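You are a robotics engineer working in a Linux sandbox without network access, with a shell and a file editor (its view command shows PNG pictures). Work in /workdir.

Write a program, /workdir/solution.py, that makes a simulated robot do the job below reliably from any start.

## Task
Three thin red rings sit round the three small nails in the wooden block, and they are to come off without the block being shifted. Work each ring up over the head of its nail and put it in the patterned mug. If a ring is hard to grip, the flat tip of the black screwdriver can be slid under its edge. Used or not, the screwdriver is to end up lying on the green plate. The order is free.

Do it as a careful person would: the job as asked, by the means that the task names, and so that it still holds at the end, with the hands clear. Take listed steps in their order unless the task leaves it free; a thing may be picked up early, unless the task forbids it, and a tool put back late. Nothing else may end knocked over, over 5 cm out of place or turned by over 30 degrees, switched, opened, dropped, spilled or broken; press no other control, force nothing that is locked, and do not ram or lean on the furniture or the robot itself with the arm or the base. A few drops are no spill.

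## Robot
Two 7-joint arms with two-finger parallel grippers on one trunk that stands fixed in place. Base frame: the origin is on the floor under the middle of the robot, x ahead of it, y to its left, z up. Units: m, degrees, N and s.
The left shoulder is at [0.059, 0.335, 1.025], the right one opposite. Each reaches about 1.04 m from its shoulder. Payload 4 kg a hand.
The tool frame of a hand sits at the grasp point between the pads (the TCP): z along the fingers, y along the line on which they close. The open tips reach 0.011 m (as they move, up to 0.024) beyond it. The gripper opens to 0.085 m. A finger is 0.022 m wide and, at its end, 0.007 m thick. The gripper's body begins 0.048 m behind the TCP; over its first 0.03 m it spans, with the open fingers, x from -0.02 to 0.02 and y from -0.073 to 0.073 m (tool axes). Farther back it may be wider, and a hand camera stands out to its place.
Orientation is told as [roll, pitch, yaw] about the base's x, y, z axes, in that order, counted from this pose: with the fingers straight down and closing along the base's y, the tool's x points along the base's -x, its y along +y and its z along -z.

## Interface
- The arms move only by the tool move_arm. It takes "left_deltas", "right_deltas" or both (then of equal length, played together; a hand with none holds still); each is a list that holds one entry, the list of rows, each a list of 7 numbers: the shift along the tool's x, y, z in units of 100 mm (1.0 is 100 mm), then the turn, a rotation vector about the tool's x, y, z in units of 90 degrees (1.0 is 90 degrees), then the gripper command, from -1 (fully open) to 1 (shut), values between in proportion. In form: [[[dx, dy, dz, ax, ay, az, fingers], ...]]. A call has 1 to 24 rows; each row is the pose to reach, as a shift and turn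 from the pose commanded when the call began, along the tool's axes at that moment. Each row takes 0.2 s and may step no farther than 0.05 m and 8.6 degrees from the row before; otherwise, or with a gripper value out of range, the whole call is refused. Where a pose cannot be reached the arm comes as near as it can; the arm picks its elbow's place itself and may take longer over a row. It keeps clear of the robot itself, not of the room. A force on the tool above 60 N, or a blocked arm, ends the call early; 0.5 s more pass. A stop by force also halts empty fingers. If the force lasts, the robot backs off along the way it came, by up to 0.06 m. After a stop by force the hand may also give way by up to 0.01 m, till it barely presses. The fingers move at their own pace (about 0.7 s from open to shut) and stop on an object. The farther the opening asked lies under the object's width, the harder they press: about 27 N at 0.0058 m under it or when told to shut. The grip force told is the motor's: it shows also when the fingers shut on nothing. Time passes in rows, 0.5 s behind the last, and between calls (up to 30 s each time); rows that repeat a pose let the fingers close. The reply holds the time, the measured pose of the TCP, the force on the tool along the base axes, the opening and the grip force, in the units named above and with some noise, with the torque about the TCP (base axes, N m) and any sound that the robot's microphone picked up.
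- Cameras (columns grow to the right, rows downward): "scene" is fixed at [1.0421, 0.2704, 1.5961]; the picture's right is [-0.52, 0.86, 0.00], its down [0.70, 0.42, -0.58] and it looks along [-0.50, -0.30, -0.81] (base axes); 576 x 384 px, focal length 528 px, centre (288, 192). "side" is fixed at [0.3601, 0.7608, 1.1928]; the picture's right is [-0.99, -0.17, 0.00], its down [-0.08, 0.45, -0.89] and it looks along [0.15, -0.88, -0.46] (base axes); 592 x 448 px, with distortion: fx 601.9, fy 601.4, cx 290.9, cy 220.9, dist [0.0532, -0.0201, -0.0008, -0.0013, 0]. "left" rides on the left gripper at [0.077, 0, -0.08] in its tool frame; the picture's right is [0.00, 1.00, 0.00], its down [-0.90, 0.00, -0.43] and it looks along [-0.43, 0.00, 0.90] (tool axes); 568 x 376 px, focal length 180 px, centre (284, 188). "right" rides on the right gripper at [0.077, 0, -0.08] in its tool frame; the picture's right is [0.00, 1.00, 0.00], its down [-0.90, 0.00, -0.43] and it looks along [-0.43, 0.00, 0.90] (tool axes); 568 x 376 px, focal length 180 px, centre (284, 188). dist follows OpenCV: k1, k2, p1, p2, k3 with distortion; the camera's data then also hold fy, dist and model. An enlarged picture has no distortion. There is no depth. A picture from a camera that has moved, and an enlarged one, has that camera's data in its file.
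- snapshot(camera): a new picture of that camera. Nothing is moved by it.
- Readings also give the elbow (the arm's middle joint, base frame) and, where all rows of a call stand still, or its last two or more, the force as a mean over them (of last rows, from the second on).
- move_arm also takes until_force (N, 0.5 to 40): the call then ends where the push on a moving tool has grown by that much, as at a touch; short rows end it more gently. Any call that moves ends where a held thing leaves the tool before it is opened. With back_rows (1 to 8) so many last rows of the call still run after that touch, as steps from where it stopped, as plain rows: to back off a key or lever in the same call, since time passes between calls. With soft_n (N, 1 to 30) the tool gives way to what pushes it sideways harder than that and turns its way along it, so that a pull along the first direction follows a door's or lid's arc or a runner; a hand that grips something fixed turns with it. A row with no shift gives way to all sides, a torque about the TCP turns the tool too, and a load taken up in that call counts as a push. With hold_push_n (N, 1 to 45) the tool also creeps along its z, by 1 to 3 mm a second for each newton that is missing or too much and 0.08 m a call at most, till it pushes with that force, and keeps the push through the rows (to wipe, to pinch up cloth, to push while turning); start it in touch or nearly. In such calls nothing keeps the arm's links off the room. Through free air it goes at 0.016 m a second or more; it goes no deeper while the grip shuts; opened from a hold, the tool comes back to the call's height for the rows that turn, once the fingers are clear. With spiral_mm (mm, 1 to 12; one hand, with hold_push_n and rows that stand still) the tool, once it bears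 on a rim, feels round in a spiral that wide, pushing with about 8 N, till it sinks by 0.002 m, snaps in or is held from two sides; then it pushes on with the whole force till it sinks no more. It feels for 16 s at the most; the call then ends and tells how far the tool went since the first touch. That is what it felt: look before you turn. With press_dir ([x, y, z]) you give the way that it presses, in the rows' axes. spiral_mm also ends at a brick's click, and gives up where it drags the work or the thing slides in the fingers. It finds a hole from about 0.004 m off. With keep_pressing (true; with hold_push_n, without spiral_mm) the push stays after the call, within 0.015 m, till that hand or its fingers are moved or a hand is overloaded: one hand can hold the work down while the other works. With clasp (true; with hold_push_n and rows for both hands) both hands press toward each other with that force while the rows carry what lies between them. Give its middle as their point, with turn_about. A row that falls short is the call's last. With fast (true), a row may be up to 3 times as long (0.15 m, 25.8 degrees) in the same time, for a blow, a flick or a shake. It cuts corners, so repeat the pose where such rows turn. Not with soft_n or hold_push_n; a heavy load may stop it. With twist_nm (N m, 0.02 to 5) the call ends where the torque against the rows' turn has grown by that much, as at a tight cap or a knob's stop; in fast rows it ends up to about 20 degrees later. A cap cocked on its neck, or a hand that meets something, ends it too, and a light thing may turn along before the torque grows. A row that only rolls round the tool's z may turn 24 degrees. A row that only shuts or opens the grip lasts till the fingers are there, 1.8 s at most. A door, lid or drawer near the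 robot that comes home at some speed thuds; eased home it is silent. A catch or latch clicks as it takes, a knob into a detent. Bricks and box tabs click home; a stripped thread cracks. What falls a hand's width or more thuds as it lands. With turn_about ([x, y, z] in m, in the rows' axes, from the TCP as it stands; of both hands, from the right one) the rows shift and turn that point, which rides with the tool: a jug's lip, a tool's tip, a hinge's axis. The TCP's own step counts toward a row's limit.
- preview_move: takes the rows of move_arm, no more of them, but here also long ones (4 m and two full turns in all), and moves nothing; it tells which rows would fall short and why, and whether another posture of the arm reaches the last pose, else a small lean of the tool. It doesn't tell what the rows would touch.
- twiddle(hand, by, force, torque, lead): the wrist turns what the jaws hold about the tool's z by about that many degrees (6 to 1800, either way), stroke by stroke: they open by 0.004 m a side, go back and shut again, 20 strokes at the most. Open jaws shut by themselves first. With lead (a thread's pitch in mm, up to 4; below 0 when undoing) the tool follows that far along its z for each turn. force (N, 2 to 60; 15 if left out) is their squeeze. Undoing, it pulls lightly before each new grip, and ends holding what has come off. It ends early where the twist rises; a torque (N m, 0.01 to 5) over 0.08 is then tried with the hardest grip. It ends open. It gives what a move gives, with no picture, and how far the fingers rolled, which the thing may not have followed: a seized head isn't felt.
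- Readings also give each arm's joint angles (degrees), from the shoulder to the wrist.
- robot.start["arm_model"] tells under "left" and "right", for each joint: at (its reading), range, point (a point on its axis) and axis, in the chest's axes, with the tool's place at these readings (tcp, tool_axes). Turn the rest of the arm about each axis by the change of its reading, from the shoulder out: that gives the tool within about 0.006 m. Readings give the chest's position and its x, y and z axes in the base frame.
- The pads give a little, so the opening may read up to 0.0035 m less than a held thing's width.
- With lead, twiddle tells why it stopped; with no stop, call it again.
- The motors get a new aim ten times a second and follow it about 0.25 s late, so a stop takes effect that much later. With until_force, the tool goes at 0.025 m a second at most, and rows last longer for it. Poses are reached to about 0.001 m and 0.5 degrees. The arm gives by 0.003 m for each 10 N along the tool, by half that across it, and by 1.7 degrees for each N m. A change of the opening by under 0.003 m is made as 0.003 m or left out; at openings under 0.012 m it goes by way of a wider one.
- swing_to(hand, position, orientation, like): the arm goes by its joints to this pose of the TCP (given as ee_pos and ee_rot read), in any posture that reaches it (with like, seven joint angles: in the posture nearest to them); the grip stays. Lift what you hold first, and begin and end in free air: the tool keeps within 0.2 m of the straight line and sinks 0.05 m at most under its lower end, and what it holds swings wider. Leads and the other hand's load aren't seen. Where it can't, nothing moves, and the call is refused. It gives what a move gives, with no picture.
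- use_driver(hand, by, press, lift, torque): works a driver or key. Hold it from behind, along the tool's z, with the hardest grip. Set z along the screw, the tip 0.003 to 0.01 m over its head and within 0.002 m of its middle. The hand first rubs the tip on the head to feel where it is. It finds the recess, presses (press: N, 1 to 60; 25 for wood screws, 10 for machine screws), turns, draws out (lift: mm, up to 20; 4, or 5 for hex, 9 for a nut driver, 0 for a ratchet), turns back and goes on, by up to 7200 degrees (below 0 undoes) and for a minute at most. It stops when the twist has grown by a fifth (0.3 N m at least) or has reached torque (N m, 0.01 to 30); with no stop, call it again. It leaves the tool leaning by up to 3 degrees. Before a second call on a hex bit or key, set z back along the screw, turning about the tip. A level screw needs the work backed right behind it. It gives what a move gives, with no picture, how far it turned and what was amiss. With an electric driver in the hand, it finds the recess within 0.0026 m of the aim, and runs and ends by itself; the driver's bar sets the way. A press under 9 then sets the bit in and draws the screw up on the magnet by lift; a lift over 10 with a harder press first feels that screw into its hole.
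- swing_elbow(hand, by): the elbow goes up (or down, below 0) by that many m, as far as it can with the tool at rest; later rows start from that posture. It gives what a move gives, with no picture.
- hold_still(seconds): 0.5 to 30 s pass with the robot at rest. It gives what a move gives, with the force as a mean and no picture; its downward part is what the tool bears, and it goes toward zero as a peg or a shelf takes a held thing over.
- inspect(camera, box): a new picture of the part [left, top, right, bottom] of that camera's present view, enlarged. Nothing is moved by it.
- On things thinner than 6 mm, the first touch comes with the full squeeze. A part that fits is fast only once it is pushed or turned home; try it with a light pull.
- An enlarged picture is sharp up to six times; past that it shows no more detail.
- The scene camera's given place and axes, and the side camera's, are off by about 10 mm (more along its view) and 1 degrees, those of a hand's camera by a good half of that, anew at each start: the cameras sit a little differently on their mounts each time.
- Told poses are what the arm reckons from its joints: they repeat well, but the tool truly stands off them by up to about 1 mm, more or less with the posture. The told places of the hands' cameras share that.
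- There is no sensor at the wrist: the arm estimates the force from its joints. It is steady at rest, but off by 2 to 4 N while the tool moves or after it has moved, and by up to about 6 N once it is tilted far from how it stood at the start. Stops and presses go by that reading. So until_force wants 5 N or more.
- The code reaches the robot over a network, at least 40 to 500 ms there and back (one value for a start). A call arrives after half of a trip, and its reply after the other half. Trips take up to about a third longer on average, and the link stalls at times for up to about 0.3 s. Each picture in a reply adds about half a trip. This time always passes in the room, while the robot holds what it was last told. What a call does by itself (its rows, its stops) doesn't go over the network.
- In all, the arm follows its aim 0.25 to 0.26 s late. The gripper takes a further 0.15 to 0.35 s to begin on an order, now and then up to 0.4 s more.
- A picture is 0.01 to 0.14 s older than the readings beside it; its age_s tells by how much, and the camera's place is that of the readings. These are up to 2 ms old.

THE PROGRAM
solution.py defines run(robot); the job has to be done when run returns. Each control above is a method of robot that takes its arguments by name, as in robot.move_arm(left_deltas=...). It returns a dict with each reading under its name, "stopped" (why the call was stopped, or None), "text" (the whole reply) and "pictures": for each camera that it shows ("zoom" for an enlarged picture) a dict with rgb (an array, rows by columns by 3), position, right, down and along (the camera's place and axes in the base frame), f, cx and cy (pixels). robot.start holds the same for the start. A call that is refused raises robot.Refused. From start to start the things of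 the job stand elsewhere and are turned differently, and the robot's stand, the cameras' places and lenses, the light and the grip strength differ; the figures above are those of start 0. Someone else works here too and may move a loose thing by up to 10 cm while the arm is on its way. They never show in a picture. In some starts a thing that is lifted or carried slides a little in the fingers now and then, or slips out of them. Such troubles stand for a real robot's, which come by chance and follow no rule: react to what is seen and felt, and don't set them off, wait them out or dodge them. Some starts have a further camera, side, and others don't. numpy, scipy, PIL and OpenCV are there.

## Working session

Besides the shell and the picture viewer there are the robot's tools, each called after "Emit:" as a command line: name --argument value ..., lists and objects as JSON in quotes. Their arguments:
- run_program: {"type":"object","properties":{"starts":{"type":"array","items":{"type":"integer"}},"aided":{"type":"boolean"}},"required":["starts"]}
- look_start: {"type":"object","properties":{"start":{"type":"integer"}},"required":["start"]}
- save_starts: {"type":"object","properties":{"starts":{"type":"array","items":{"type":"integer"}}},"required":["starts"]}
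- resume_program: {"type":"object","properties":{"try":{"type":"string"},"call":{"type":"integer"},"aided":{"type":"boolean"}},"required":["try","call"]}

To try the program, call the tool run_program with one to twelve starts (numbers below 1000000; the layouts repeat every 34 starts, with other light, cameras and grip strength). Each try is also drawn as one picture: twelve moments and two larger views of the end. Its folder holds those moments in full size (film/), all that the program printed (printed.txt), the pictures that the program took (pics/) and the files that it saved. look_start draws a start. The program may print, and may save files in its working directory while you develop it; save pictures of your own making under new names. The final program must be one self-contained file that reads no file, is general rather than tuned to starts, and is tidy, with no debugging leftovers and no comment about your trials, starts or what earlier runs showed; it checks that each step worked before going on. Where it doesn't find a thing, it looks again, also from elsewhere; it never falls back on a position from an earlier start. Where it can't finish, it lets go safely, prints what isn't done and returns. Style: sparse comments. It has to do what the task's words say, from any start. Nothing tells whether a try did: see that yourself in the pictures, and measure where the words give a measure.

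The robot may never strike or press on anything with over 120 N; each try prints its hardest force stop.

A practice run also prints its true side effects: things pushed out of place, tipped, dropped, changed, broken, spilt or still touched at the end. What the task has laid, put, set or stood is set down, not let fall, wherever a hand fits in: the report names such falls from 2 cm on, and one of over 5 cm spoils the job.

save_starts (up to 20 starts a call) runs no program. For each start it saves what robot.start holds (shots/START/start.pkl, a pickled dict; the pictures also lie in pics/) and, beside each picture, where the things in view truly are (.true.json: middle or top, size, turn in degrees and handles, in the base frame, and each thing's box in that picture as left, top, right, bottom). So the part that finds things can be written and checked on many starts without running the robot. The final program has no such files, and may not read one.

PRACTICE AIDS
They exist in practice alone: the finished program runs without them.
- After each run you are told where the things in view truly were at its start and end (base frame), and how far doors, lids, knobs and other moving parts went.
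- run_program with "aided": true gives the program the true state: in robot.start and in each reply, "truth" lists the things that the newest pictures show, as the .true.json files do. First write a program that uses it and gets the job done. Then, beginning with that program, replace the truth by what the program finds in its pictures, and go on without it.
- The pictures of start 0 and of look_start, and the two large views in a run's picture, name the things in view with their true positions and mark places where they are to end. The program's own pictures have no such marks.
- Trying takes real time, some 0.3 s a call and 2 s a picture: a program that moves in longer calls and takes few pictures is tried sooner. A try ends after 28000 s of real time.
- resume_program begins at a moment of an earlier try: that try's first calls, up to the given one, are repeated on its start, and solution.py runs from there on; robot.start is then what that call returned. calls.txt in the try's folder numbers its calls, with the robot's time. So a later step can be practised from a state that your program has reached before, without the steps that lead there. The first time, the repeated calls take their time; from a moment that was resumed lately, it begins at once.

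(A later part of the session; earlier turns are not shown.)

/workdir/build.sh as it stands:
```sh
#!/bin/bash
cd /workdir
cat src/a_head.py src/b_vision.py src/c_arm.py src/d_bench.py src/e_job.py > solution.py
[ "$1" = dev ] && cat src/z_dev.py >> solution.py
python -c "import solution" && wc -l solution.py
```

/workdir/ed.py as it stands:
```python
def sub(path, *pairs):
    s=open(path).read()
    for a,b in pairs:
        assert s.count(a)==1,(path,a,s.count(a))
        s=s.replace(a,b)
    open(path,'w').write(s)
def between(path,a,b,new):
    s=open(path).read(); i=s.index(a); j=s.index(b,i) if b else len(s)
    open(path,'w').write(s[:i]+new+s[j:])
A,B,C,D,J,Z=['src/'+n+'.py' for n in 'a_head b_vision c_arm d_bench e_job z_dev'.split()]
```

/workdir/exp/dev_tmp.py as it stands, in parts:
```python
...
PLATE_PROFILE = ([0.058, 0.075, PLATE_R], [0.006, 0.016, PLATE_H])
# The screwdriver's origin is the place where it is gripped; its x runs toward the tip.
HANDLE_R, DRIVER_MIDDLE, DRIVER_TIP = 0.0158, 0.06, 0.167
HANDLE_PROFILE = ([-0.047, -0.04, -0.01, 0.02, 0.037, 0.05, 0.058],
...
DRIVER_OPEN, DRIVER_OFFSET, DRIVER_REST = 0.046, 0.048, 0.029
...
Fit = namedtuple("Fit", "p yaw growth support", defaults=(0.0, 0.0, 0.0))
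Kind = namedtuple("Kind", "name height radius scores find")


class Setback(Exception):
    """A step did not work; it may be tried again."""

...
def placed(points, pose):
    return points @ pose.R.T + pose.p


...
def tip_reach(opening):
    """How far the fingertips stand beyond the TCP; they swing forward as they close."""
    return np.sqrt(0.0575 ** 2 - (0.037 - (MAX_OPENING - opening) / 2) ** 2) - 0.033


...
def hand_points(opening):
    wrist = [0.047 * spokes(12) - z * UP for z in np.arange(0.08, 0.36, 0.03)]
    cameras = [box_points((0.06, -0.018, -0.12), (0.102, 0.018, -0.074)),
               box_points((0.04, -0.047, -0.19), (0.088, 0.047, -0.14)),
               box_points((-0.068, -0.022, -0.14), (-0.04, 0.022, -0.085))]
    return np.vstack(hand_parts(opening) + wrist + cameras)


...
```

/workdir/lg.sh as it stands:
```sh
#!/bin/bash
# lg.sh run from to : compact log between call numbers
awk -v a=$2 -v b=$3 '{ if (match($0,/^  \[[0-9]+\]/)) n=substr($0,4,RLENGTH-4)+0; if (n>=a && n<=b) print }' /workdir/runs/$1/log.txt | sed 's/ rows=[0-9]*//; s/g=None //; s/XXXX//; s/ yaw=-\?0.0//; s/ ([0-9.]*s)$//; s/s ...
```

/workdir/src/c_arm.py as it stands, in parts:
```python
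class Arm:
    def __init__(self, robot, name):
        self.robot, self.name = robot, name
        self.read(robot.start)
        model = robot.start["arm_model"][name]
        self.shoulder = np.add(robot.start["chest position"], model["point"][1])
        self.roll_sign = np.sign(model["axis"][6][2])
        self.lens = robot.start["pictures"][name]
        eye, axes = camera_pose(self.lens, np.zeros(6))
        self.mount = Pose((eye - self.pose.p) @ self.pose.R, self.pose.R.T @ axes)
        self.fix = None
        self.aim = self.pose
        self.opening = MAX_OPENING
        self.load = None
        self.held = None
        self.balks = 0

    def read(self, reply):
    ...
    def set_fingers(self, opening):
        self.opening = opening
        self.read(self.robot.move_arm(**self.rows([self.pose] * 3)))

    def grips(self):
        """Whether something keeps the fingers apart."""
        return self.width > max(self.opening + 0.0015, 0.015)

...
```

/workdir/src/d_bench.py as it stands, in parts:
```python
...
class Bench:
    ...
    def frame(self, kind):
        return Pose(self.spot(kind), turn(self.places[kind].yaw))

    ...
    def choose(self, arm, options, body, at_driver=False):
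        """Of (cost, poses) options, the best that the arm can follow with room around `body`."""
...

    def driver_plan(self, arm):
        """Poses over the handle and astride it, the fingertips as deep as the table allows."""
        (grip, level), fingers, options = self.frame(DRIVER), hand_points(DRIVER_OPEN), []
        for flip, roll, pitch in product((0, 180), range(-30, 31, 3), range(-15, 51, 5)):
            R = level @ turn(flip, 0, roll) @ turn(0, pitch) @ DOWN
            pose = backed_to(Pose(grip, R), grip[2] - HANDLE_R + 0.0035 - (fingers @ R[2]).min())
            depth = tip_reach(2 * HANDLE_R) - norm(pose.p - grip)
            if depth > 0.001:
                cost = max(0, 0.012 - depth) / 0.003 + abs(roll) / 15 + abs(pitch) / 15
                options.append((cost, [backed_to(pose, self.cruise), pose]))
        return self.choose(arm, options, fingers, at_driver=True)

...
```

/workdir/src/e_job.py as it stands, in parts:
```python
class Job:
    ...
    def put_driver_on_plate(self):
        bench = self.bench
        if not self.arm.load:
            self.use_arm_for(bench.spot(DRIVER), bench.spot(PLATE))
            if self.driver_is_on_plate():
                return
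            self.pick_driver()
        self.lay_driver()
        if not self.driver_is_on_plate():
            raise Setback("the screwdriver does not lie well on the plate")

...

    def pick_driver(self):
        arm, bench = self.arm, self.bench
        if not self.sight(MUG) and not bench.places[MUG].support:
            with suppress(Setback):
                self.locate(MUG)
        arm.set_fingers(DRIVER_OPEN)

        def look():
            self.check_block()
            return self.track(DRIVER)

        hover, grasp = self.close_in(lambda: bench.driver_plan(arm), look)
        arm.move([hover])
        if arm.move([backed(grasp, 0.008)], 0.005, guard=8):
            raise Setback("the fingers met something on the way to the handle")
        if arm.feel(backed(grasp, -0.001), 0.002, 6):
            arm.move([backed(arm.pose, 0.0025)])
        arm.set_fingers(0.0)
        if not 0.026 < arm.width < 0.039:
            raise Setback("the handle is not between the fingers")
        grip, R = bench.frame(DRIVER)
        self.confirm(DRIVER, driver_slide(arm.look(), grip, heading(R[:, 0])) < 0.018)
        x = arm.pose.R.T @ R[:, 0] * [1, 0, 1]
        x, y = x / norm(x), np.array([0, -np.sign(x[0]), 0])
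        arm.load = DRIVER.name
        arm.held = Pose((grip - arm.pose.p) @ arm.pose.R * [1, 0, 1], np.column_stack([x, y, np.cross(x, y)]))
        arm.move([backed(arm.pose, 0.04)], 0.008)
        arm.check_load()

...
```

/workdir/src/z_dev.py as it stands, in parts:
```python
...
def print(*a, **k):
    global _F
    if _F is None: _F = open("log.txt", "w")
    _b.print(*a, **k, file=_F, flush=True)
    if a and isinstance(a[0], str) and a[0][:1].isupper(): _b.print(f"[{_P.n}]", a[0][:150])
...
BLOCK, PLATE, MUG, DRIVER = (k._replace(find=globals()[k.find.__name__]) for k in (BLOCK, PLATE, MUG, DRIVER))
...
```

```bash
cd /workdir; grep -h "w=0.00" runs/03*/log.txt | sed 's/.* w=/w=/; s/ j7.*//' | sort | uniq -c | sort -rn | head; cp -r src exp/src_v2; python - <<'E'
from ed import *
sub(A,
('HANDLE_R, DRIVER_MIDDLE, DRIVER_TIP = 0.0158, 0.06, 0.167','HANDLE_R, SHAFT_R, DRIVER_MIDDLE, DRIVER_TIP = 0.0158, 0.003, 0.06, 0.167'),
("# The screwdriver's origin is the place where it is gripped; its x runs toward the tip.","# The screwdriver's origin is in the thick of its handle; its x runs toward the tip."),
('Kind = namedtuple("Kind", "name height radius scores find")\n','''Kind = namedtuple("Kind", "name height radius scores find")
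Hold = namedtuple("Hold", "name x radius opening widths")
BY_HANDLE = Hold("handle", 0.0, HANDLE_R, DRIVER_OPEN, (0.026, 0.039))
BY_SHAFT = Hold("shaft", 0.085, SHAFT_R, 0.018, (0.002, 0.009))
'''))
sub(C,
("        self.held = None\n","        self.held = None\n        self.least_width = 0.0\n"),
("max(self.opening + 0.0015, 0.015)","max(self.opening + 0.0015, self.least_width)"))
sub(D,
('''    def driver_plan(self, arm):
        """Poses over the handle and astride it, the fingertips as deep as the table allows."""
        (grip, level), fingers, options = self.frame(DRIVER), hand_points(DRIVER_OPEN), []
''','''    def driver_plan(self, arm, hold):
        """Poses over the screwdriver and astride it, the fingertips as deep as the table allows."""
        (origin, level), fingers, options = self.frame(DRIVER), hand_points(hold.opening), []
        grip = origin + hold.x * level[:, 0]
'''),
("tip_reach(2 * HANDLE_R)","tip_reach(2 * hold.radius)"),
("return self.choose(arm, options, fingers, at_driver=True)","return self.choose(arm, options, fingers, at_driver=hold is BY_HANDLE)"))
sub(J,
('''            self.pick_driver()
''','''            try:
                self.pick_driver(BY_HANDLE)
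            except NoWay:
                self.pick_driver(BY_SHAFT)
'''),
("def pick_driver(self):","def pick_driver(self, hold):"),
("        arm.set_fingers(DRIVER_OPEN)\n\n        def look","        arm.set_fingers(hold.opening)\n\n        def look"),
("bench.driver_plan(arm), look","bench.driver_plan(arm, hold), look"),
('Setback("the fingers met something on the way to the handle")','Setback(f"the fingers met something on the way to the {hold.name}")'),
('''        if not 0.026 < arm.width < 0.039:
            raise Setback("the handle is not between the fingers")''','''        if not hold.widths[0] < arm.width < hold.widths[1]:
            raise Setback(f"the {hold.name} is not between the fingers")'''),
("        arm.load = DRIVER.name\n","        arm.load, arm.least_width = DRIVER.name, arm.width / 2\n"))
E
cat >> src/z_dev.py <<'E'
_cl = Arm.check_load
def _check(self):
    if self.load == DRIVER.name and _P.truth:
        for t in _P.truth:
            if t["name"] == "flat screwdriver": print("  carried", t["centre"], t["yaw"], "tilt", t["tilt"], t["foot_top_z"], "model", np.round(placed(placed(np.array([0.06, 0, 0]), self.held), self.pose), 3))
    return _cl(self)
Arm.check_load = _check
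E
./build.sh dev
```

```text
      6 w=0.0081 f=0.0
      2 w=0.0079 f=0.0
      1 w=0.0081 f=0.1
      1 w=0.0079 f=0.1
      1 w=0.0064 f=42.6
      1 w=0.0064 f=26.2
1366 solution.py
```

Emit:
run_program --starts '[2084]' --aided true

```text
start 2084: the program ran to its end; ended at 239 s after 164 calls; force stops 0; side effects: none; picture: runs/044_start2084/film.png
truly, at the start (base frame, m): hose washer middle [0.481, 0.099, 0.749], turned -135.0 degrees; mug middle [0.507, 0.262, 0.698], turned -177.0 degrees; hose washer middle [0.537, 0.043, 0.749], turned -135.0 degrees; hose washer middle [0.594, -0.014, 0.749], turned -90.0 degrees; flat screwdriver middle [0.484, -0.098, 0.673], turned 139.0 degrees; plate middle [0.718, -0.263, 0.669], turned 45.0 degrees; first nail middle [0.481, 0.099, 0.761], slid to 0.0 (shut 0.0, open 0.022); second nail middle [0.537, 0.043, 0.761], slid to 0.0 (shut 0.0, open 0.022); third nail middle [0.594, -0.014, 0.761], slid to 0.0 (shut 0.0, open 0.022); blocking with nails middle [0.537, 0.043, 0.702], turned -135.0 degrees; kettle lid middle [0.799, 0.381, 0.873], turned to -0.0 degrees (shut 0.0, open 82.0); kettle switch middle [0.689, 0.375, 0.696], turned to 0.0 degrees (shut 0.0, open 14.0); kettle middle [0.786, 0.356, 0.772], turned -115.0 degrees
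truly, at the end (base frame, m): hose washer middle [0.523, 0.262, 0.666], turned -177.0 degrees; mug middle [0.508, 0.262, 0.698], turned -177.0 degrees; hose washer middle [0.522, 0.263, 0.669], turned -107.0 degrees; hose washer middle [0.512, 0.275, 0.683], turned -72.0 degrees; flat screwdriver middle [0.717, -0.266, 0.688], turned -105.0 degrees; plate middle [0.718, -0.263, 0.669], turned 45.0 degrees; first nail middle [0.481, 0.1, 0.761], slid to -0.0 (shut 0.0, open 0.022); second nail middle [0.537, 0.043, 0.761], slid to 0.0 (shut 0.0, open 0.022); kettle lid middle [0.798, 0.381, 0.873], turned to -0.0 degrees (shut 0.0, open 82.0)
truly, parts that move: first nail slides from 0 (shut) to 22 (open) mm: 0 at the start, 0 to 0 on the way, -0 at the end; second nail slides from 0 (shut) to 22 (open) mm: 0 at the start, 0 to 0 on the way, 0 at the end; third nail slides from 0 (shut) to 22 (open) mm: 0 at the start, 0 to 0 on the way, 0 at the end; kettle lid turns from 0 (shut) to 82 (open) degrees: -0 at the start, -0 to -0 on the way, -0 at the end; kettle switch turns from 0 (shut) to 14 (open) degrees: 0 at the start, 0 to 0 on the way, 0 at the end; microwave time dial turns from 0 (shut) to 330 (open) degrees: -0 at the start, -0 to -0 on the way, -0 at the end
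```

```bash
cd /workdir; ./lg.sh 044_start2084 25 75 190; grep -h -B3 -A3 "w=0.0064" runs/03*/log.txt | cut -c1-170
```

```text
  [25] t=31.1 r p=[0.4977, -0.1683, 0.9276] r=[-0.1, 0.3, -140.0] F=[-2.5, -1.0, -0.5] w=0.0464 f=0.0 j7=7.6 E=[0.2688, -0.3229, 1.3899] J=[3.7, 30.1, -24.8, 92.5, 13.8, 60.2]
  driver_plan: [ 0.5305 -0.1373  0.6836] stance [139.   0.   0.]
  [27] t=34.8 r p=[0.5305, -0.1374, 0.8246] r=[-0.1, -0.2, 139.2] F=[-2.1, -3.1, -1.6] w=0.0464 f=0.0 j7=-63.0 E=[0.3168, -0.234, 1.3441] J=[21.5, 40.7, -0.7, 91.1, 0.3, 48.2]
  [28] find_block s=0.02 -> None
  [29] find_block s=0.13 -> None
  [30] find_driver s=0.02 -> [ 0.5265 -0.1343  0.6742] yaw=138.5 gr=0.0 sup=0.81 ERR [-2.8  3.1]
  driver_plan: [ 0.5265 -0.1343  0.6836] stance [138.   0.   0.]
  [32] t=38.9 r p=[0.5264, -0.1337, 0.8255] r=[0.1, 0.4, 138.4] F=[-0.1, -1.8, -0.6] w=0.0464 f=0.0 j7=-64.8 E=[0.3131, -0.2291, 1.346] J=[22.9, 40.3, 0.0, 91.8, 0.5, 47.9]
  [33] t=44.3 r g=8 p=[0.526, -0.1343, 0.7118] r=[0.3, -0.2, 138.4] F=[0.0, -2.5, 0.2] w=0.0464 f=0.1 j7=-65.0 E=[0.3698, -0.209, 1.2831] J=[22.2, 52.2, -0.7, 94.0, 0.9, 34.1]
  [34] t=46.0 r g=8 p=[0.5271, -0.1345, 0.6918] r=[-0.3, -0.2, 138.4] F=[-2.1, -2.1, 0.3] w=0.0464 f=0.0 j7=-64.6 E=[0.3791, -0.2079, 1.27] J=[21.9, 54.4, -0.9, 94.3, 0.7, 31.1]
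  [35] t=47.9 r g=6 p=[0.5261, -0.1338, 0.6821] r=[0.1, -0.1, 138.4] F=[-1.3, -3.5, -0.9] w=0.0464 f=0.1 j7=-64.8 E=[0.3832, -0.2029, 1.263] J=[22.4, 55.6, -0.5, 93.9, 0.7, 30.6]
  [36] t=50.0 r p=[0.5256, -0.1337, 0.6824] r=[0.0, 0.3, 138.9] F=[-0.4, -2.7, -1.1] w=0.0332 f=43.3 j7=-64.8 E=[0.3818, -0.2009, 1.2641] J=[22.7, 55.4, -0.3, 94.3, 1.0, 30.1]
  [37] driver_slide 0.0045
  [38] t=52.4 r p=[0.5257, -0.1338, 0.7223] r=[0.0, 0.3, 138.9] F=[0.4, -1.2, -2.2] w=0.0332 f=43.0 j7=-64.6 E=[0.363, -0.2089, 1.2912] J=[22.8, 50.8, -0.2, 94.6, 0.8, 34.5]
  carried [0.485, -0.098, 0.713] 139.0 tilt 0 [0.698, 0.729] model [ 0.481 -0.095  0.714]
lay_driver []
  plate_plan: [ 0.7315 -0.2141  0.7096] stance [-105.    0.    0.]
  [40] t=57.8 r p=[0.7317, -0.2151, 0.7348] r=[-0.2, 0.3, -105.3] F=[-1.8, 0.0, -2.5] w=0.0332 f=43.7 j7=53.0 E=[0.461, -0.332, 1.1531] J=[0.6, 72.7, -29.5, 43.4, 29.9, 69.2]
  carried [0.717, -0.268, 0.726] -105.0 tilt 0 [0.71, 0.741] model [ 0.716 -0.272  0.727]
  [41] find_plate s=0.02 -> [ 0.7203 -0.259   0.6804] gr=-3.3 sup=0.67 ERR [2.3 4. ]
  [42] find_plate s=0.13 -> [ 0.7203 -0.2591  0.6804] gr=-3.3 sup=0.67 ERR [2.3 3.9]
  plate_plan: [ 0.7324 -0.2137  0.7096] stance [-105.    0.    0.]
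  [44] t=61.9 r g=6 p=[0.7321, -0.2142, 0.7099] r=[-0.2, 0.3, -104.9] F=[-0.9, -1.9, -1.7] w=0.0332 f=43.2 j7=53.2 E=[0.4649, -0.3299, 1.1388] J=[0.8, 74.7, -29.0, 43.4, 30.2, 67.1]
  [45] t=65.3 r g=5 p=[0.7328, -0.213, 0.6965] r=[0.4, -0.1, -104.9] F=[-0.7, -1.9, 0.4] w=0.0332 f=42.9 j7=52.6 E=[0.4671, -0.327, 1.1319] J=[1.3, 75.6, -28.3, 43.8, 30.6, 65.5] STOP  11 : 
  carried [0.719, -0.266, 0.688] -105.0 tilt 1 [0.671, 0.706] model [ 0.718 -0.27   0.689]
  [46] t=67.3 r p=[0.7328, -0.213, 0.6965] r=[0.4, -0.1, -104.9] F=[-1.1, -1.9, 0.1] w=0.046 f=0.1 j7=52.6 E=[0.4671, -0.327, 1.1319] J=[1.3, 75.6, -28.3, 43.8, 30.6, 65.5]
  [48] t=69.9 r p=[0.7319, -0.2134, 0.8254] r=[0.5, 0.4, -104.9] F=[-1.6, -1.7, -2.7] w=0.046 f=0.2 j7=54.5 E=[0.4429, -0.3292, 1.1998] J=[1.1, 65.9, -29.7, 41.2, 27.5, 77.0]
locate ['screwdriver']
  vantage: [ 0.6986 -0.241   0.9284] stance [-140.    0.    0.]
  [50] t=72.4 r p=[0.6986, -0.241, 0.9283] r=[-0.1, -0.1, -140.2] F=[-1.1, -1.9, -1.5] w=0.046 f=0.2 j7=23.1 E=[0.4021, -0.3372, 1.271] J=[-0.2, 54.6, -24.4, 44.7, 19.8, 83.7]
  [51] find_driver s=0.02 -> [ 0.7331 -0.205   0.6802] yaw=-103.5 gr=0.0 sup=0.88 ERR [0.6 3. ]
  [52] find_plate s=0.02 -> [ 0.7202 -0.2624  0.6804] gr=-1.1 sup=1.00 ERR [2.2 0.6]
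  rest_plan: [ 0.3874 -0.3347  1.0434] stance [-140.    0.    0.]
  [54] t=77.2 r p=[0.3875, -0.3351, 1.0442] r=[0.1, 0.0, -140.0] F=[-0.1, -1.1, -1.3] w=0.046 f=0.1 j7=37.8 E=[0.0861, -0.3519, 1.4442] J=[-29.7, 5.1, -31.1, 102.5, 2.8, 73.1]
calibrate []
  vantage: [0.5799 0.0586 0.9284] stance [20.  0.  0.]
  [56] t=81.2 l p=[0.5795, 0.0579, 0.9277] r=[0.2, -0.1, 20.0] F=[0.0, 1.2, 2.0] w=0.0853 f=0.1 j7=114.5 E=[0.368, 0.279, 1.3069] J=[10.6, 48.4, -38.4, 63.6, 28.7, 76.8]
  vantage: [0.5527 0.0403 0.8612] stance [20. 16.  8.]
  [59] t=83.8 l p=[0.5523, 0.0406, 0.8615] r=[2.1, -17.4, 19.6] F=[0.1, -0.3, 1.9] w=0.0853 f=0.0 j7=91.3 E=[0.3312, 0.2231, 1.3291] J=[22.7, 44.2, -28.1, 85.3, 44.3, 56.2]
  vantage: [0.5156 0.1003 0.8612] stance [80. 16. -8.]
  [62] t=88.2 l p=[0.5152, 0.0992, 0.8597] r=[-17.1, 4.9, 79.1] F=[-0.1, -0.1, 0.5] w=0.0853 f=0.1 j7=48.5 E=[0.2759, 0.2909, 1.3841] J=[11.7, 31.7, -21.4, 108.5, 27.5, 26.1]
  vantage: [0.4978 0.0873 0.8612] stance [160.   0. -16.]
  [65] t=92.5 l p=[0.4983, 0.0876, 0.8619] r=[15.3, 5.8, 161.0] F=[0.5, 0.7, 0.6] w=0.0853 f=0.0 j7=4.6 E=[0.2991, 0.2992, 1.3697] J=[8.8, 35.1, -16.1, 99.0, -8.9, 40.8]
  mount 12 [ 0.3 -3.2  0.3] [-0.16  0.61  0.06] rings [[0.5937, -0.0149, 0.7495], [0.5374, 0.0419, 0.7495], [0.4811, 0.0989, 0.7495]] miss 0.18
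  mount 12 [ 0.3 -3.3  0.2] [-0.18  0.62  0.06] rings [[0.5937, -0.0149, 0.7495], [0.5374, 0.0419, 0.7495], [0.4811, 0.0989, 0.7495]] miss 0.19
pick_ring []
  [67] t=95.6 l p=[0.498, 0.0873, 0.8611] r=[15.2, 5.6, 160.8] F=[0.8, 0.1, 0.3] w=0.036 f=0.1 j7=4.5 E=[0.2998, 0.2981, 1.369] J=[9.0, 35.4, -16.0, 98.7, -8.7, 41.2]
  ring_plan: [0.4811 0.0989 0.7789] stance [155.   0.   0.]
  [69] t=97.7 l p=[0.4813, 0.0994, 0.8261] r=[0.0, 0.3, 154.5] F=[-0.3, 0.9, 1.5] w=0.036 f=0.1 j7=-7.2 E=[0.2959, 0.2251, 1.3571] J=[25.2, 37.9, -5.3, 97.3, 4.7, 44.7]
  [70] find_ring s=0.015 -> [0.4805 0.0987 0.7495] gr=-0.3 sup=0.88 ERR [-0.5 -0.3]
  ring_plan: [0.4805 0.0987 0.7789] stance [155.   0.   0.]
  [72] t=99.7 l p=[0.4802, 0.0986, 0.8141] r=[-0.1, -0.2, 154.5] F=[-0.3, 0.7, 1.9] w=0.036 f=0.0 j7=-7.4 E=[0.3021, 0.221, 1.351] J=[25.4, 39.3, -5.1, 97.4, 4.8, 43.8]
  [73] t=102.2 l g=8 p=[0.4803, 0.0985, 0.7787] r=[-0.1, -0.3, 155.0] F=[-0.6, 0.3, 1.5] w=0.036 f=0.0 j7=-8.1 E=[0.32, 0.21, 1.333] J=[25.8, 43.0, -4.5, 98.5, 5.0, 39.0]
  [74] t=106.3 l g=5 p=[0.4811, 0.0989, 0.7701] r=[-0.1, -0.2, 155.1] F=[0.3, 0.6, 2.6] w=0.036 f=0.3 j7=-8.1 E=[0.3251, 0.2081, 1.3288] J=[25.8, 43.9, -4.5, 98.8, 5.1, 37.8] STOP  16 : touc
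  [75] t=107.3 l p=[0.4807, 0.0987, 0.7711] r=[0.0, 0.2, 155.0] F=[-0.8, -0.3, 1.1] w=0.036 f=0.1 j7=-8.1 E=[0.3231, 0.2091, 1.3301] J=[25.8, 43.5, -4.5, 99.3, 5.1, 37.2]
  [276] t=318.4 r rows=16 g=8 p=[0.2496, -0.3263, 0.6908] r=[-0.3, 44.7, -102.4] F=[-0.5, 2.4, -0.8] w=0.0459 f=0.1 j7=52.4 E=[-0.0571, -0.7139, 0.8991] J=[-105.6, 108.3,
  [277] t=320.2 r rows=5 g=6 p=[0.2508, -0.3196, 0.6849] r=[-0.1, 45.2, -102.8] F=[0.2, 2.8, -0.5] w=0.0459 f=0.1 j7=52.0 E=[-0.0511, -0.7191, 0.9091] J=[-104.6, 106.8, -
MOVED t=322.3 flat screwdriver [0.246, -0.301, 0.673] -102.0 -> [0.256, -0.301, 0.673] -104.0
  [278] t=322.3 r rows=3 g=None p=[0.2508, -0.3215, 0.687] r=[-0.2, 45.4, -102.8] F=[0.2, 2.7, 1.8] w=0.0064 f=26.2 j7=52.8 E=[-0.053, -0.719, 0.911] J=[-104.8, 106.5, -6
Setback: the handle is not between the fingers.
recover []
  [279] t=324.6 r rows=3 g=None p=[0.2506, -0.3214, 0.6869] r=[-0.3, 45.5, -102.8] F=[0.9, 1.3, -0.8] w=0.014 f=0.0 j7=53.0 E=[-0.0532, -0.719, 0.9099] J=[-104.9, 106.6, 
--
  [38] t=48.8 r rows=4 g=6 p=[0.2483, -0.3202, 0.6881] r=[-0.3, 40.4, -103.3] F=[1.1, 2.4, -0.4] w=0.0464 f=0.3 j7=148.5 E=[0.1531, -0.7168, 1.1599] J=[-75.5, 71.7, -28.8
  [39] t=49.6 r rows=1 g=None p=[0.2478, -0.322, 0.6895] r=[0.1, 39.9, -103.1] F=[0.4, 1.3, -0.5] w=0.0464 f=0.2 j7=148.4 E=[0.152, -0.717, 1.1629] J=[-75.7, 71.2, -28.9,
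MOVED t=51.9 flat screwdriver [0.236, -0.3, 0.673] -104.0 -> [0.253, -0.301, 0.673] -99.0
  [40] t=51.9 r rows=3 g=None p=[0.2481, -0.3221, 0.6906] r=[0.0, 39.9, -103.1] F=[1.8, 0.2, 3.2] w=0.0064 f=42.6 j7=148.3 E=[0.1529, -0.716, 1.165] J=[-75.6, 70.9, -28.9
Setback: the handle is not between the fingers.
recover []
  [41] t=53.5 r rows=3 g=None p=[0.2487, -0.3212, 0.6894] r=[0.0, 39.9, -103.1] F=[0.7, 0.5, 0.9] w=0.0139 f=0.0 j7=148.3 E=[0.1539, -0.716, 1.163] J=[-75.5, 71.2, -28.9,
```

Emit:
resume_program --try "043_start2084" --call 39 --aided true

```text
start 2084: the program ran to its end; ended at 340 s after 196 calls; force stops 0; side effects: none; picture: runs/045_start2084/film.png
truly, at the start (base frame, m): hose washer middle [0.481, 0.099, 0.749], turned -135.0 degrees; mug middle [0.507, 0.262, 0.698], turned -177.0 degrees; hose washer middle [0.537, 0.043, 0.749], turned -135.0 degrees; hose washer middle [0.594, -0.014, 0.749], turned -90.0 degrees; flat screwdriver middle [0.484, -0.098, 0.673], turned 139.0 degrees; plate middle [0.718, -0.263, 0.669], turned 45.0 degrees; first nail middle [0.481, 0.099, 0.761], slid to 0.0 (shut 0.0, open 0.022); second nail middle [0.537, 0.043, 0.761], slid to 0.0 (shut 0.0, open 0.022); third nail middle [0.594, -0.014, 0.761], slid to 0.0 (shut 0.0, open 0.022); blocking with nails middle [0.537, 0.043, 0.702], turned -135.0 degrees; kettle lid middle [0.799, 0.381, 0.873], turned to -0.0 degrees (shut 0.0, open 82.0); kettle switch middle [0.689, 0.375, 0.696], turned to 0.0 degrees (shut 0.0, open 14.0); kettle middle [0.786, 0.356, 0.772], turned -115.0 degrees
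truly, at the end (base frame, m): hose washer middle [0.523, 0.264, 0.666], turned -175.0 degrees; mug middle [0.508, 0.263, 0.698], turned -178.0 degrees; hose washer middle [0.521, 0.265, 0.669], turned -107.0 degrees; hose washer middle [0.507, 0.265, 0.671], turned -125.0 degrees; flat screwdriver middle [0.712, -0.253, 0.687], turned 119.0 degrees; plate middle [0.719, -0.262, 0.669], turned 46.0 degrees; first nail middle [0.481, 0.099, 0.761], slid to -0.0 (shut 0.0, open 0.022); second nail middle [0.537, 0.043, 0.761], slid to -0.0 (shut 0.0, open 0.022); kettle lid middle [0.798, 0.381, 0.873], turned to -0.0 degrees (shut 0.0, open 82.0)
truly, parts that move: first nail slides from 0 (shut) to 22 (open) mm: 0 at the start, 0 to 0 on the way, -0 at the end; second nail slides from 0 (shut) to 22 (open) mm: 0 at the start, 0 to 0 on the way, -0 at the end; third nail slides from 0 (shut) to 22 (open) mm: 0 at the start, 0 to 0 on the way, 0 at the end; kettle lid turns from 0 (shut) to 82 (open) degrees: -0 at the start, -0 to -0 on the way, -0 at the end; kettle switch turns from 0 (shut) to 14 (open) degrees: 0 at the start, 0 to 0 on the way, 0 at the end; microwave time dial turns from 0 (shut) to 330 (open) degrees: -0 at the start, -0 to -0 on the way, -0 at the end
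[39] Setback: the screwdriver is no longer where it was.
```

```bash
cd /workdir; ./lg.sh 045_start2084 22 95 150 | sed 's/ j7=.*//'
```

```text
  [22] find_plate s=0.02 -> [ 0.7177 -0.2593  0.6804] gr=-0.7 sup=0.83 ERR [-0.3  3.7]
pick_driver ['handle']
  [23] find_mug s=0.02 -> None
  [24] find_mug s=0.13 -> None
  [25] t=93.5 r p=[0.553, -0.1101, 0.9285] r=[0.4, 0.0, -80.2] F=[-2.0, -0.9, -0.3] w=0.046 f=0.1
pick_driver ['shaft']
  [26] find_mug s=0.02 -> None
  [27] find_mug s=0.13 -> None
  [28] t=97.3 r p=[0.553, -0.1101, 0.9285] r=[0.4, 0.0, -80.2] F=[-2.0, -0.9, -0.2] w=0.018 f=0.0
  driver_plan: [ 0.4712 -0.0081  0.6905] stance [-43.  14.  15.]
  [30] t=100.6 r p=[0.4356, -0.0465, 0.826] r=[20.9, 0.2, -42.3] F=[-0.9, -2.6, -2.2] w=0.018 f=0.2
  [31] find_block s=0.02 -> [0.5361 0.0442 0.7474] yaw=135.5 gr=-1.7 sup=0.75 ERR [-0.9  1.2]
  [32] find_driver s=0.02 -> [ 0.542  -0.0599  0.6742] yaw=141.0 gr=0.0 sup=0.75 ERR [4.5 1.2]
  driver_plan: [ 0.4721 -0.0113  0.6905] stance [-39.  13.  16.]
  [34] t=104.5 r p=[0.4401, -0.0513, 0.8254] r=[20.9, 0.1, -39.3] F=[-1.7, -1.9, -1.5] w=0.018 f=0.1
  [35] t=110.0 r g=8 p=[0.4648, -0.0213, 0.7205] r=[20.8, -0.2, -39.0] F=[-2.4, -0.7, -1.1] w=0.018 f=0.0
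  [36] t=111.8 r g=8 p=[0.4703, -0.0129, 0.6982] r=[21.3, -0.1, -39.0] F=[-3.2, -2.3, -1.1] w=0.018 f=0.1
  [37] t=113.6 r g=6 p=[0.4726, -0.0105, 0.6895] r=[20.8, 0.3, -39.0] F=[-1.5, -1.4, -1.6] w=0.018 f=0.0
  [38] t=115.5 r p=[0.4725, -0.0106, 0.689] r=[20.7, 0.4, -39.0] F=[-2.2, -2.4, -1.7] w=0.006 f=41.4
  [39] driver_slide 0.0425
Setback: the screwdriver is no longer where it was.
recover []
  [40] t=117.9 r p=[0.4726, -0.0106, 0.6891] r=[20.7, 0.4, -39.0] F=[-2.3, -2.4, -1.8] w=0.014 f=0.0
  [42] t=120.5 r p=[0.4716, -0.0108, 0.8259] r=[20.8, 0.2, -39.1] F=[-1.9, -2.4, -3.4] w=0.014 f=0.1
locate ['screwdriver']
  vantage: [ 0.5765 -0.0889  0.9284] stance [-40.   0.   0.]
  [44] t=122.9 r p=[0.5756, -0.0881, 0.9276] r=[-0.1, 0.1, -39.9] F=[-0.4, -2.1, -0.6] w=0.014 f=0.1
  [45] find_driver s=0.02 -> [ 0.54   -0.0569  0.6742] yaw=140.0 gr=0.0 sup=0.73 ERR [0.8 2.4]
  [46] find_plate s=0.02 -> [ 0.719  -0.2591  0.6804] gr=-0.3 sup=0.42 ERR [1.  3.9]
  [47] find_plate s=0.13 -> [ 0.7187 -0.2591  0.6804] gr=-0.2 sup=0.43 ERR [0.7 3.9]
pick_driver ['handle']
  [48] find_mug s=0.02 -> None
  [49] find_mug s=0.13 -> None
  [50] t=128.2 r p=[0.5763, -0.0887, 0.9283] r=[-0.1, -0.1, -40.0] F=[-0.8, -1.8, -1.4] w=0.046 f=0.1
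pick_driver ['shaft']
  [51] find_mug s=0.02 -> None
  [52] find_mug s=0.13 -> None
  [53] t=131.7 r p=[0.5763, -0.0886, 0.9283] r=[-0.1, -0.1, -40.0] F=[-0.8, -1.8, -1.5] w=0.018 f=0.1
  driver_plan: [ 0.4709 -0.0071  0.6905] stance [140.  13.  16.]
  [55] t=137.9 r p=[0.4541, -0.0521, 0.8369] r=[-17.4, 6.3, 159.6] F=[-0.7, -2.6, -0.4] w=0.018 f=0.1
  [56] t=139.3 r p=[0.4376, -0.0462, 0.8255] r=[-21.2, 0.2, 140.2] F=[-0.9, -2.1, -2.2] w=0.018 f=0.1
  [57] find_block s=0.02 -> [0.533  0.0468 0.7474] yaw=135.6 gr=-1.7 sup=0.62 ERR [-4.   3.8]
  [58] find_block s=0.13 -> None
  [59] find_driver s=0.02 -> [ 0.541  -0.0569  0.6742] yaw=141.0 gr=0.0 sup=0.75 ERR [1.8 2.4]
  driver_plan: [ 0.4711 -0.0083  0.6905] stance [141.  13.  16.]
  [61] t=143.2 r p=[0.4383, -0.0487, 0.8254] r=[-21.2, 0.2, 140.9] F=[-1.6, -1.7, -2.5] w=0.018 f=0.0
  [62] t=148.7 r g=8 p=[0.4622, -0.0172, 0.7203] r=[-21.1, -0.3, 141.0] F=[-0.7, -2.7, -1.5] w=0.018 f=0.1
  [63] t=150.5 r g=8 p=[0.4698, -0.011, 0.6976] r=[-20.7, 0.3, 141.0] F=[-0.5, -1.7, -0.9] w=0.018 f=0.1
  [64] t=152.3 r g=6 p=[0.4716, -0.0077, 0.6904] r=[-20.9, -0.2, 141.1] F=[-1.7, -2.3, 0.4] w=0.018 f=0.1
  [65] t=154.2 r p=[0.4713, -0.0079, 0.6902] r=[-20.9, -0.2, 141.0] F=[-2.0, -2.7, 0.5] w=0.0056 f=41.1
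  [66] driver_slide 0.0128
  [67] t=156.6 r p=[0.4621, -0.0192, 0.7275] r=[-20.9, -0.2, 141.1] F=[-2.1, -2.1, -3.8] w=0.0056 f=40.8
  carried [0.486, -0.029, 0.711] 139.0 tilt 8 [0.692, 0.73] model [ 0.485 -0.03   0.712]
lay_driver []
  plate_plan: [ 0.7005 -0.227   0.7184] stance [120.  -0.   0.]
  [69] t=161.0 r p=[0.7003, -0.2263, 0.7445] r=[-0.2, -0.2, 120.2] F=[-1.2, -2.7, -1.4] w=0.0056 f=40.8
  carried [0.714, -0.247, 0.726] 119.0 tilt 29 [0.702, 0.75] model [ 0.713 -0.248  0.728]
  [70] find_plate s=0.02 -> [ 0.7195 -0.2633  0.6804] gr=-3.1 sup=0.53 ERR [ 1.5 -0.3]
  [71] find_plate s=0.13 -> [ 0.7196 -0.2634  0.6804] gr=-3.2 sup=0.53 ERR [ 1.6 -0.4]
  plate_plan: [ 0.701  -0.2312  0.7184] stance [120.  -0.   0.]
  [73] t=164.8 r g=6 p=[0.7015, -0.2316, 0.7175] r=[-0.2, -0.3, 119.7] F=[0.4, -0.7, -0.8] w=0.0056 f=40.9
  [74] t=167.7 r g=5 p=[0.7017, -0.2316, 0.7086] r=[0.2, 0.0, 119.7] F=[-1.5, -1.4, 1.1] w=0.0048 f=39.4
  [75] t=169.2 r g=5 p=[0.7009, -0.2308, 0.7087] r=[0.2, 0.0, 120.2] F=[-1.8, -2.2, 0.8] w=0.0048 f=39.9
  carried [0.715, -0.252, 0.689] 119.0 tilt 28 [0.664, 0.713] model [ 0.713 -0.253  0.692]
  [76] t=171.2 r p=[0.7009, -0.2309, 0.7087] r=[0.2, 0.0, 120.2] F=[-1.4, -2.8, 0.0] w=0.046 f=0.0
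  [78] t=173.6 r p=[0.7011, -0.2311, 0.8256] r=[0.1, -0.3, 120.2] F=[-1.1, -1.5, -1.3] w=0.046 f=0.1
locate ['screwdriver']
  vantage: [ 0.7014 -0.289   0.9284] stance [160.   0.   0.]
  [80] t=176.1 r p=[0.7016, -0.2894, 0.9283] r=[0.0, 0.0, 160.1] F=[-0.8, -1.7, -2.1] w=0.046 f=0.0
  [81] find_driver s=0.02 -> [ 0.7407 -0.3044  0.6802] yaw=120.0 gr=0.0 sup=0.89 ERR [-0.4  1.1]
  [82] find_plate s=0.02 -> [ 0.719  -0.2621  0.6804] gr=-1.4 sup=0.98 ERR [-0.  -0.1]
  rest_plan: [ 0.3874 -0.3347  1.0434] stance [160.   0.   0.]
  [84] t=180.7 r p=[0.3874, -0.3339, 1.0433] r=[0.0, 0.1, 159.9] F=[-0.1, -1.8, -0.9] w=0.046 f=0.1
calibrate []
  vantage: [0.5753 0.0622 0.9284] stance [20.  0.  0.]
  [86] t=183.8 l p=[0.5751, 0.0616, 0.9286] r=[0.1, -0.1, 20.2] F=[-0.8, 0.4, 1.6] w=0.0853 f=0.6
  vantage: [0.5531 0.0402 0.8606] stance [20. 16.  8.]
  [89] t=186.4 l p=[0.5534, 0.0409, 0.8613] r=[2.0, -17.8, 19.7] F=[-0.8, 0.1, 1.9] w=0.0853 f=0.0
  vantage: [0.516  0.1002 0.8606] stance [80. 16. -8.]
  [92] t=190.1 l p=[0.5162, 0.1008, 0.8603] r=[-17.1, 5.1, 79.3] F=[1.2, -0.2, 0.9] w=0.0853 f=0.1
  vantage: [0.4983 0.0872 0.8606] stance [160.   0. -16.]
  [95] t=194.4 l p=[0.4981, 0.0866, 0.8603] r=[14.9, 5.4, 160.5] F=[0.4, 0.7, 1.1] w=0.0853 f=0.1
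  mount 12 [-0.4 -3.2  0.7] [-0.07  0.75  0.08] rings [[0.5936, -0.0148, 0.7492], [0.5375, 0.0419, 0.7492], [0.4813, 0.0989, 0.7492]] miss 0.17
  mount 12 [-0.5 -3.2  0.7] [-0.07  0.78  0.07] rings [[0.5937, -0.0148, 0.7491], [0.5375, 0.0419, 0.7491], [0.4812, 0.0989, 0.7491]] miss 0.19
pick_ring []
```

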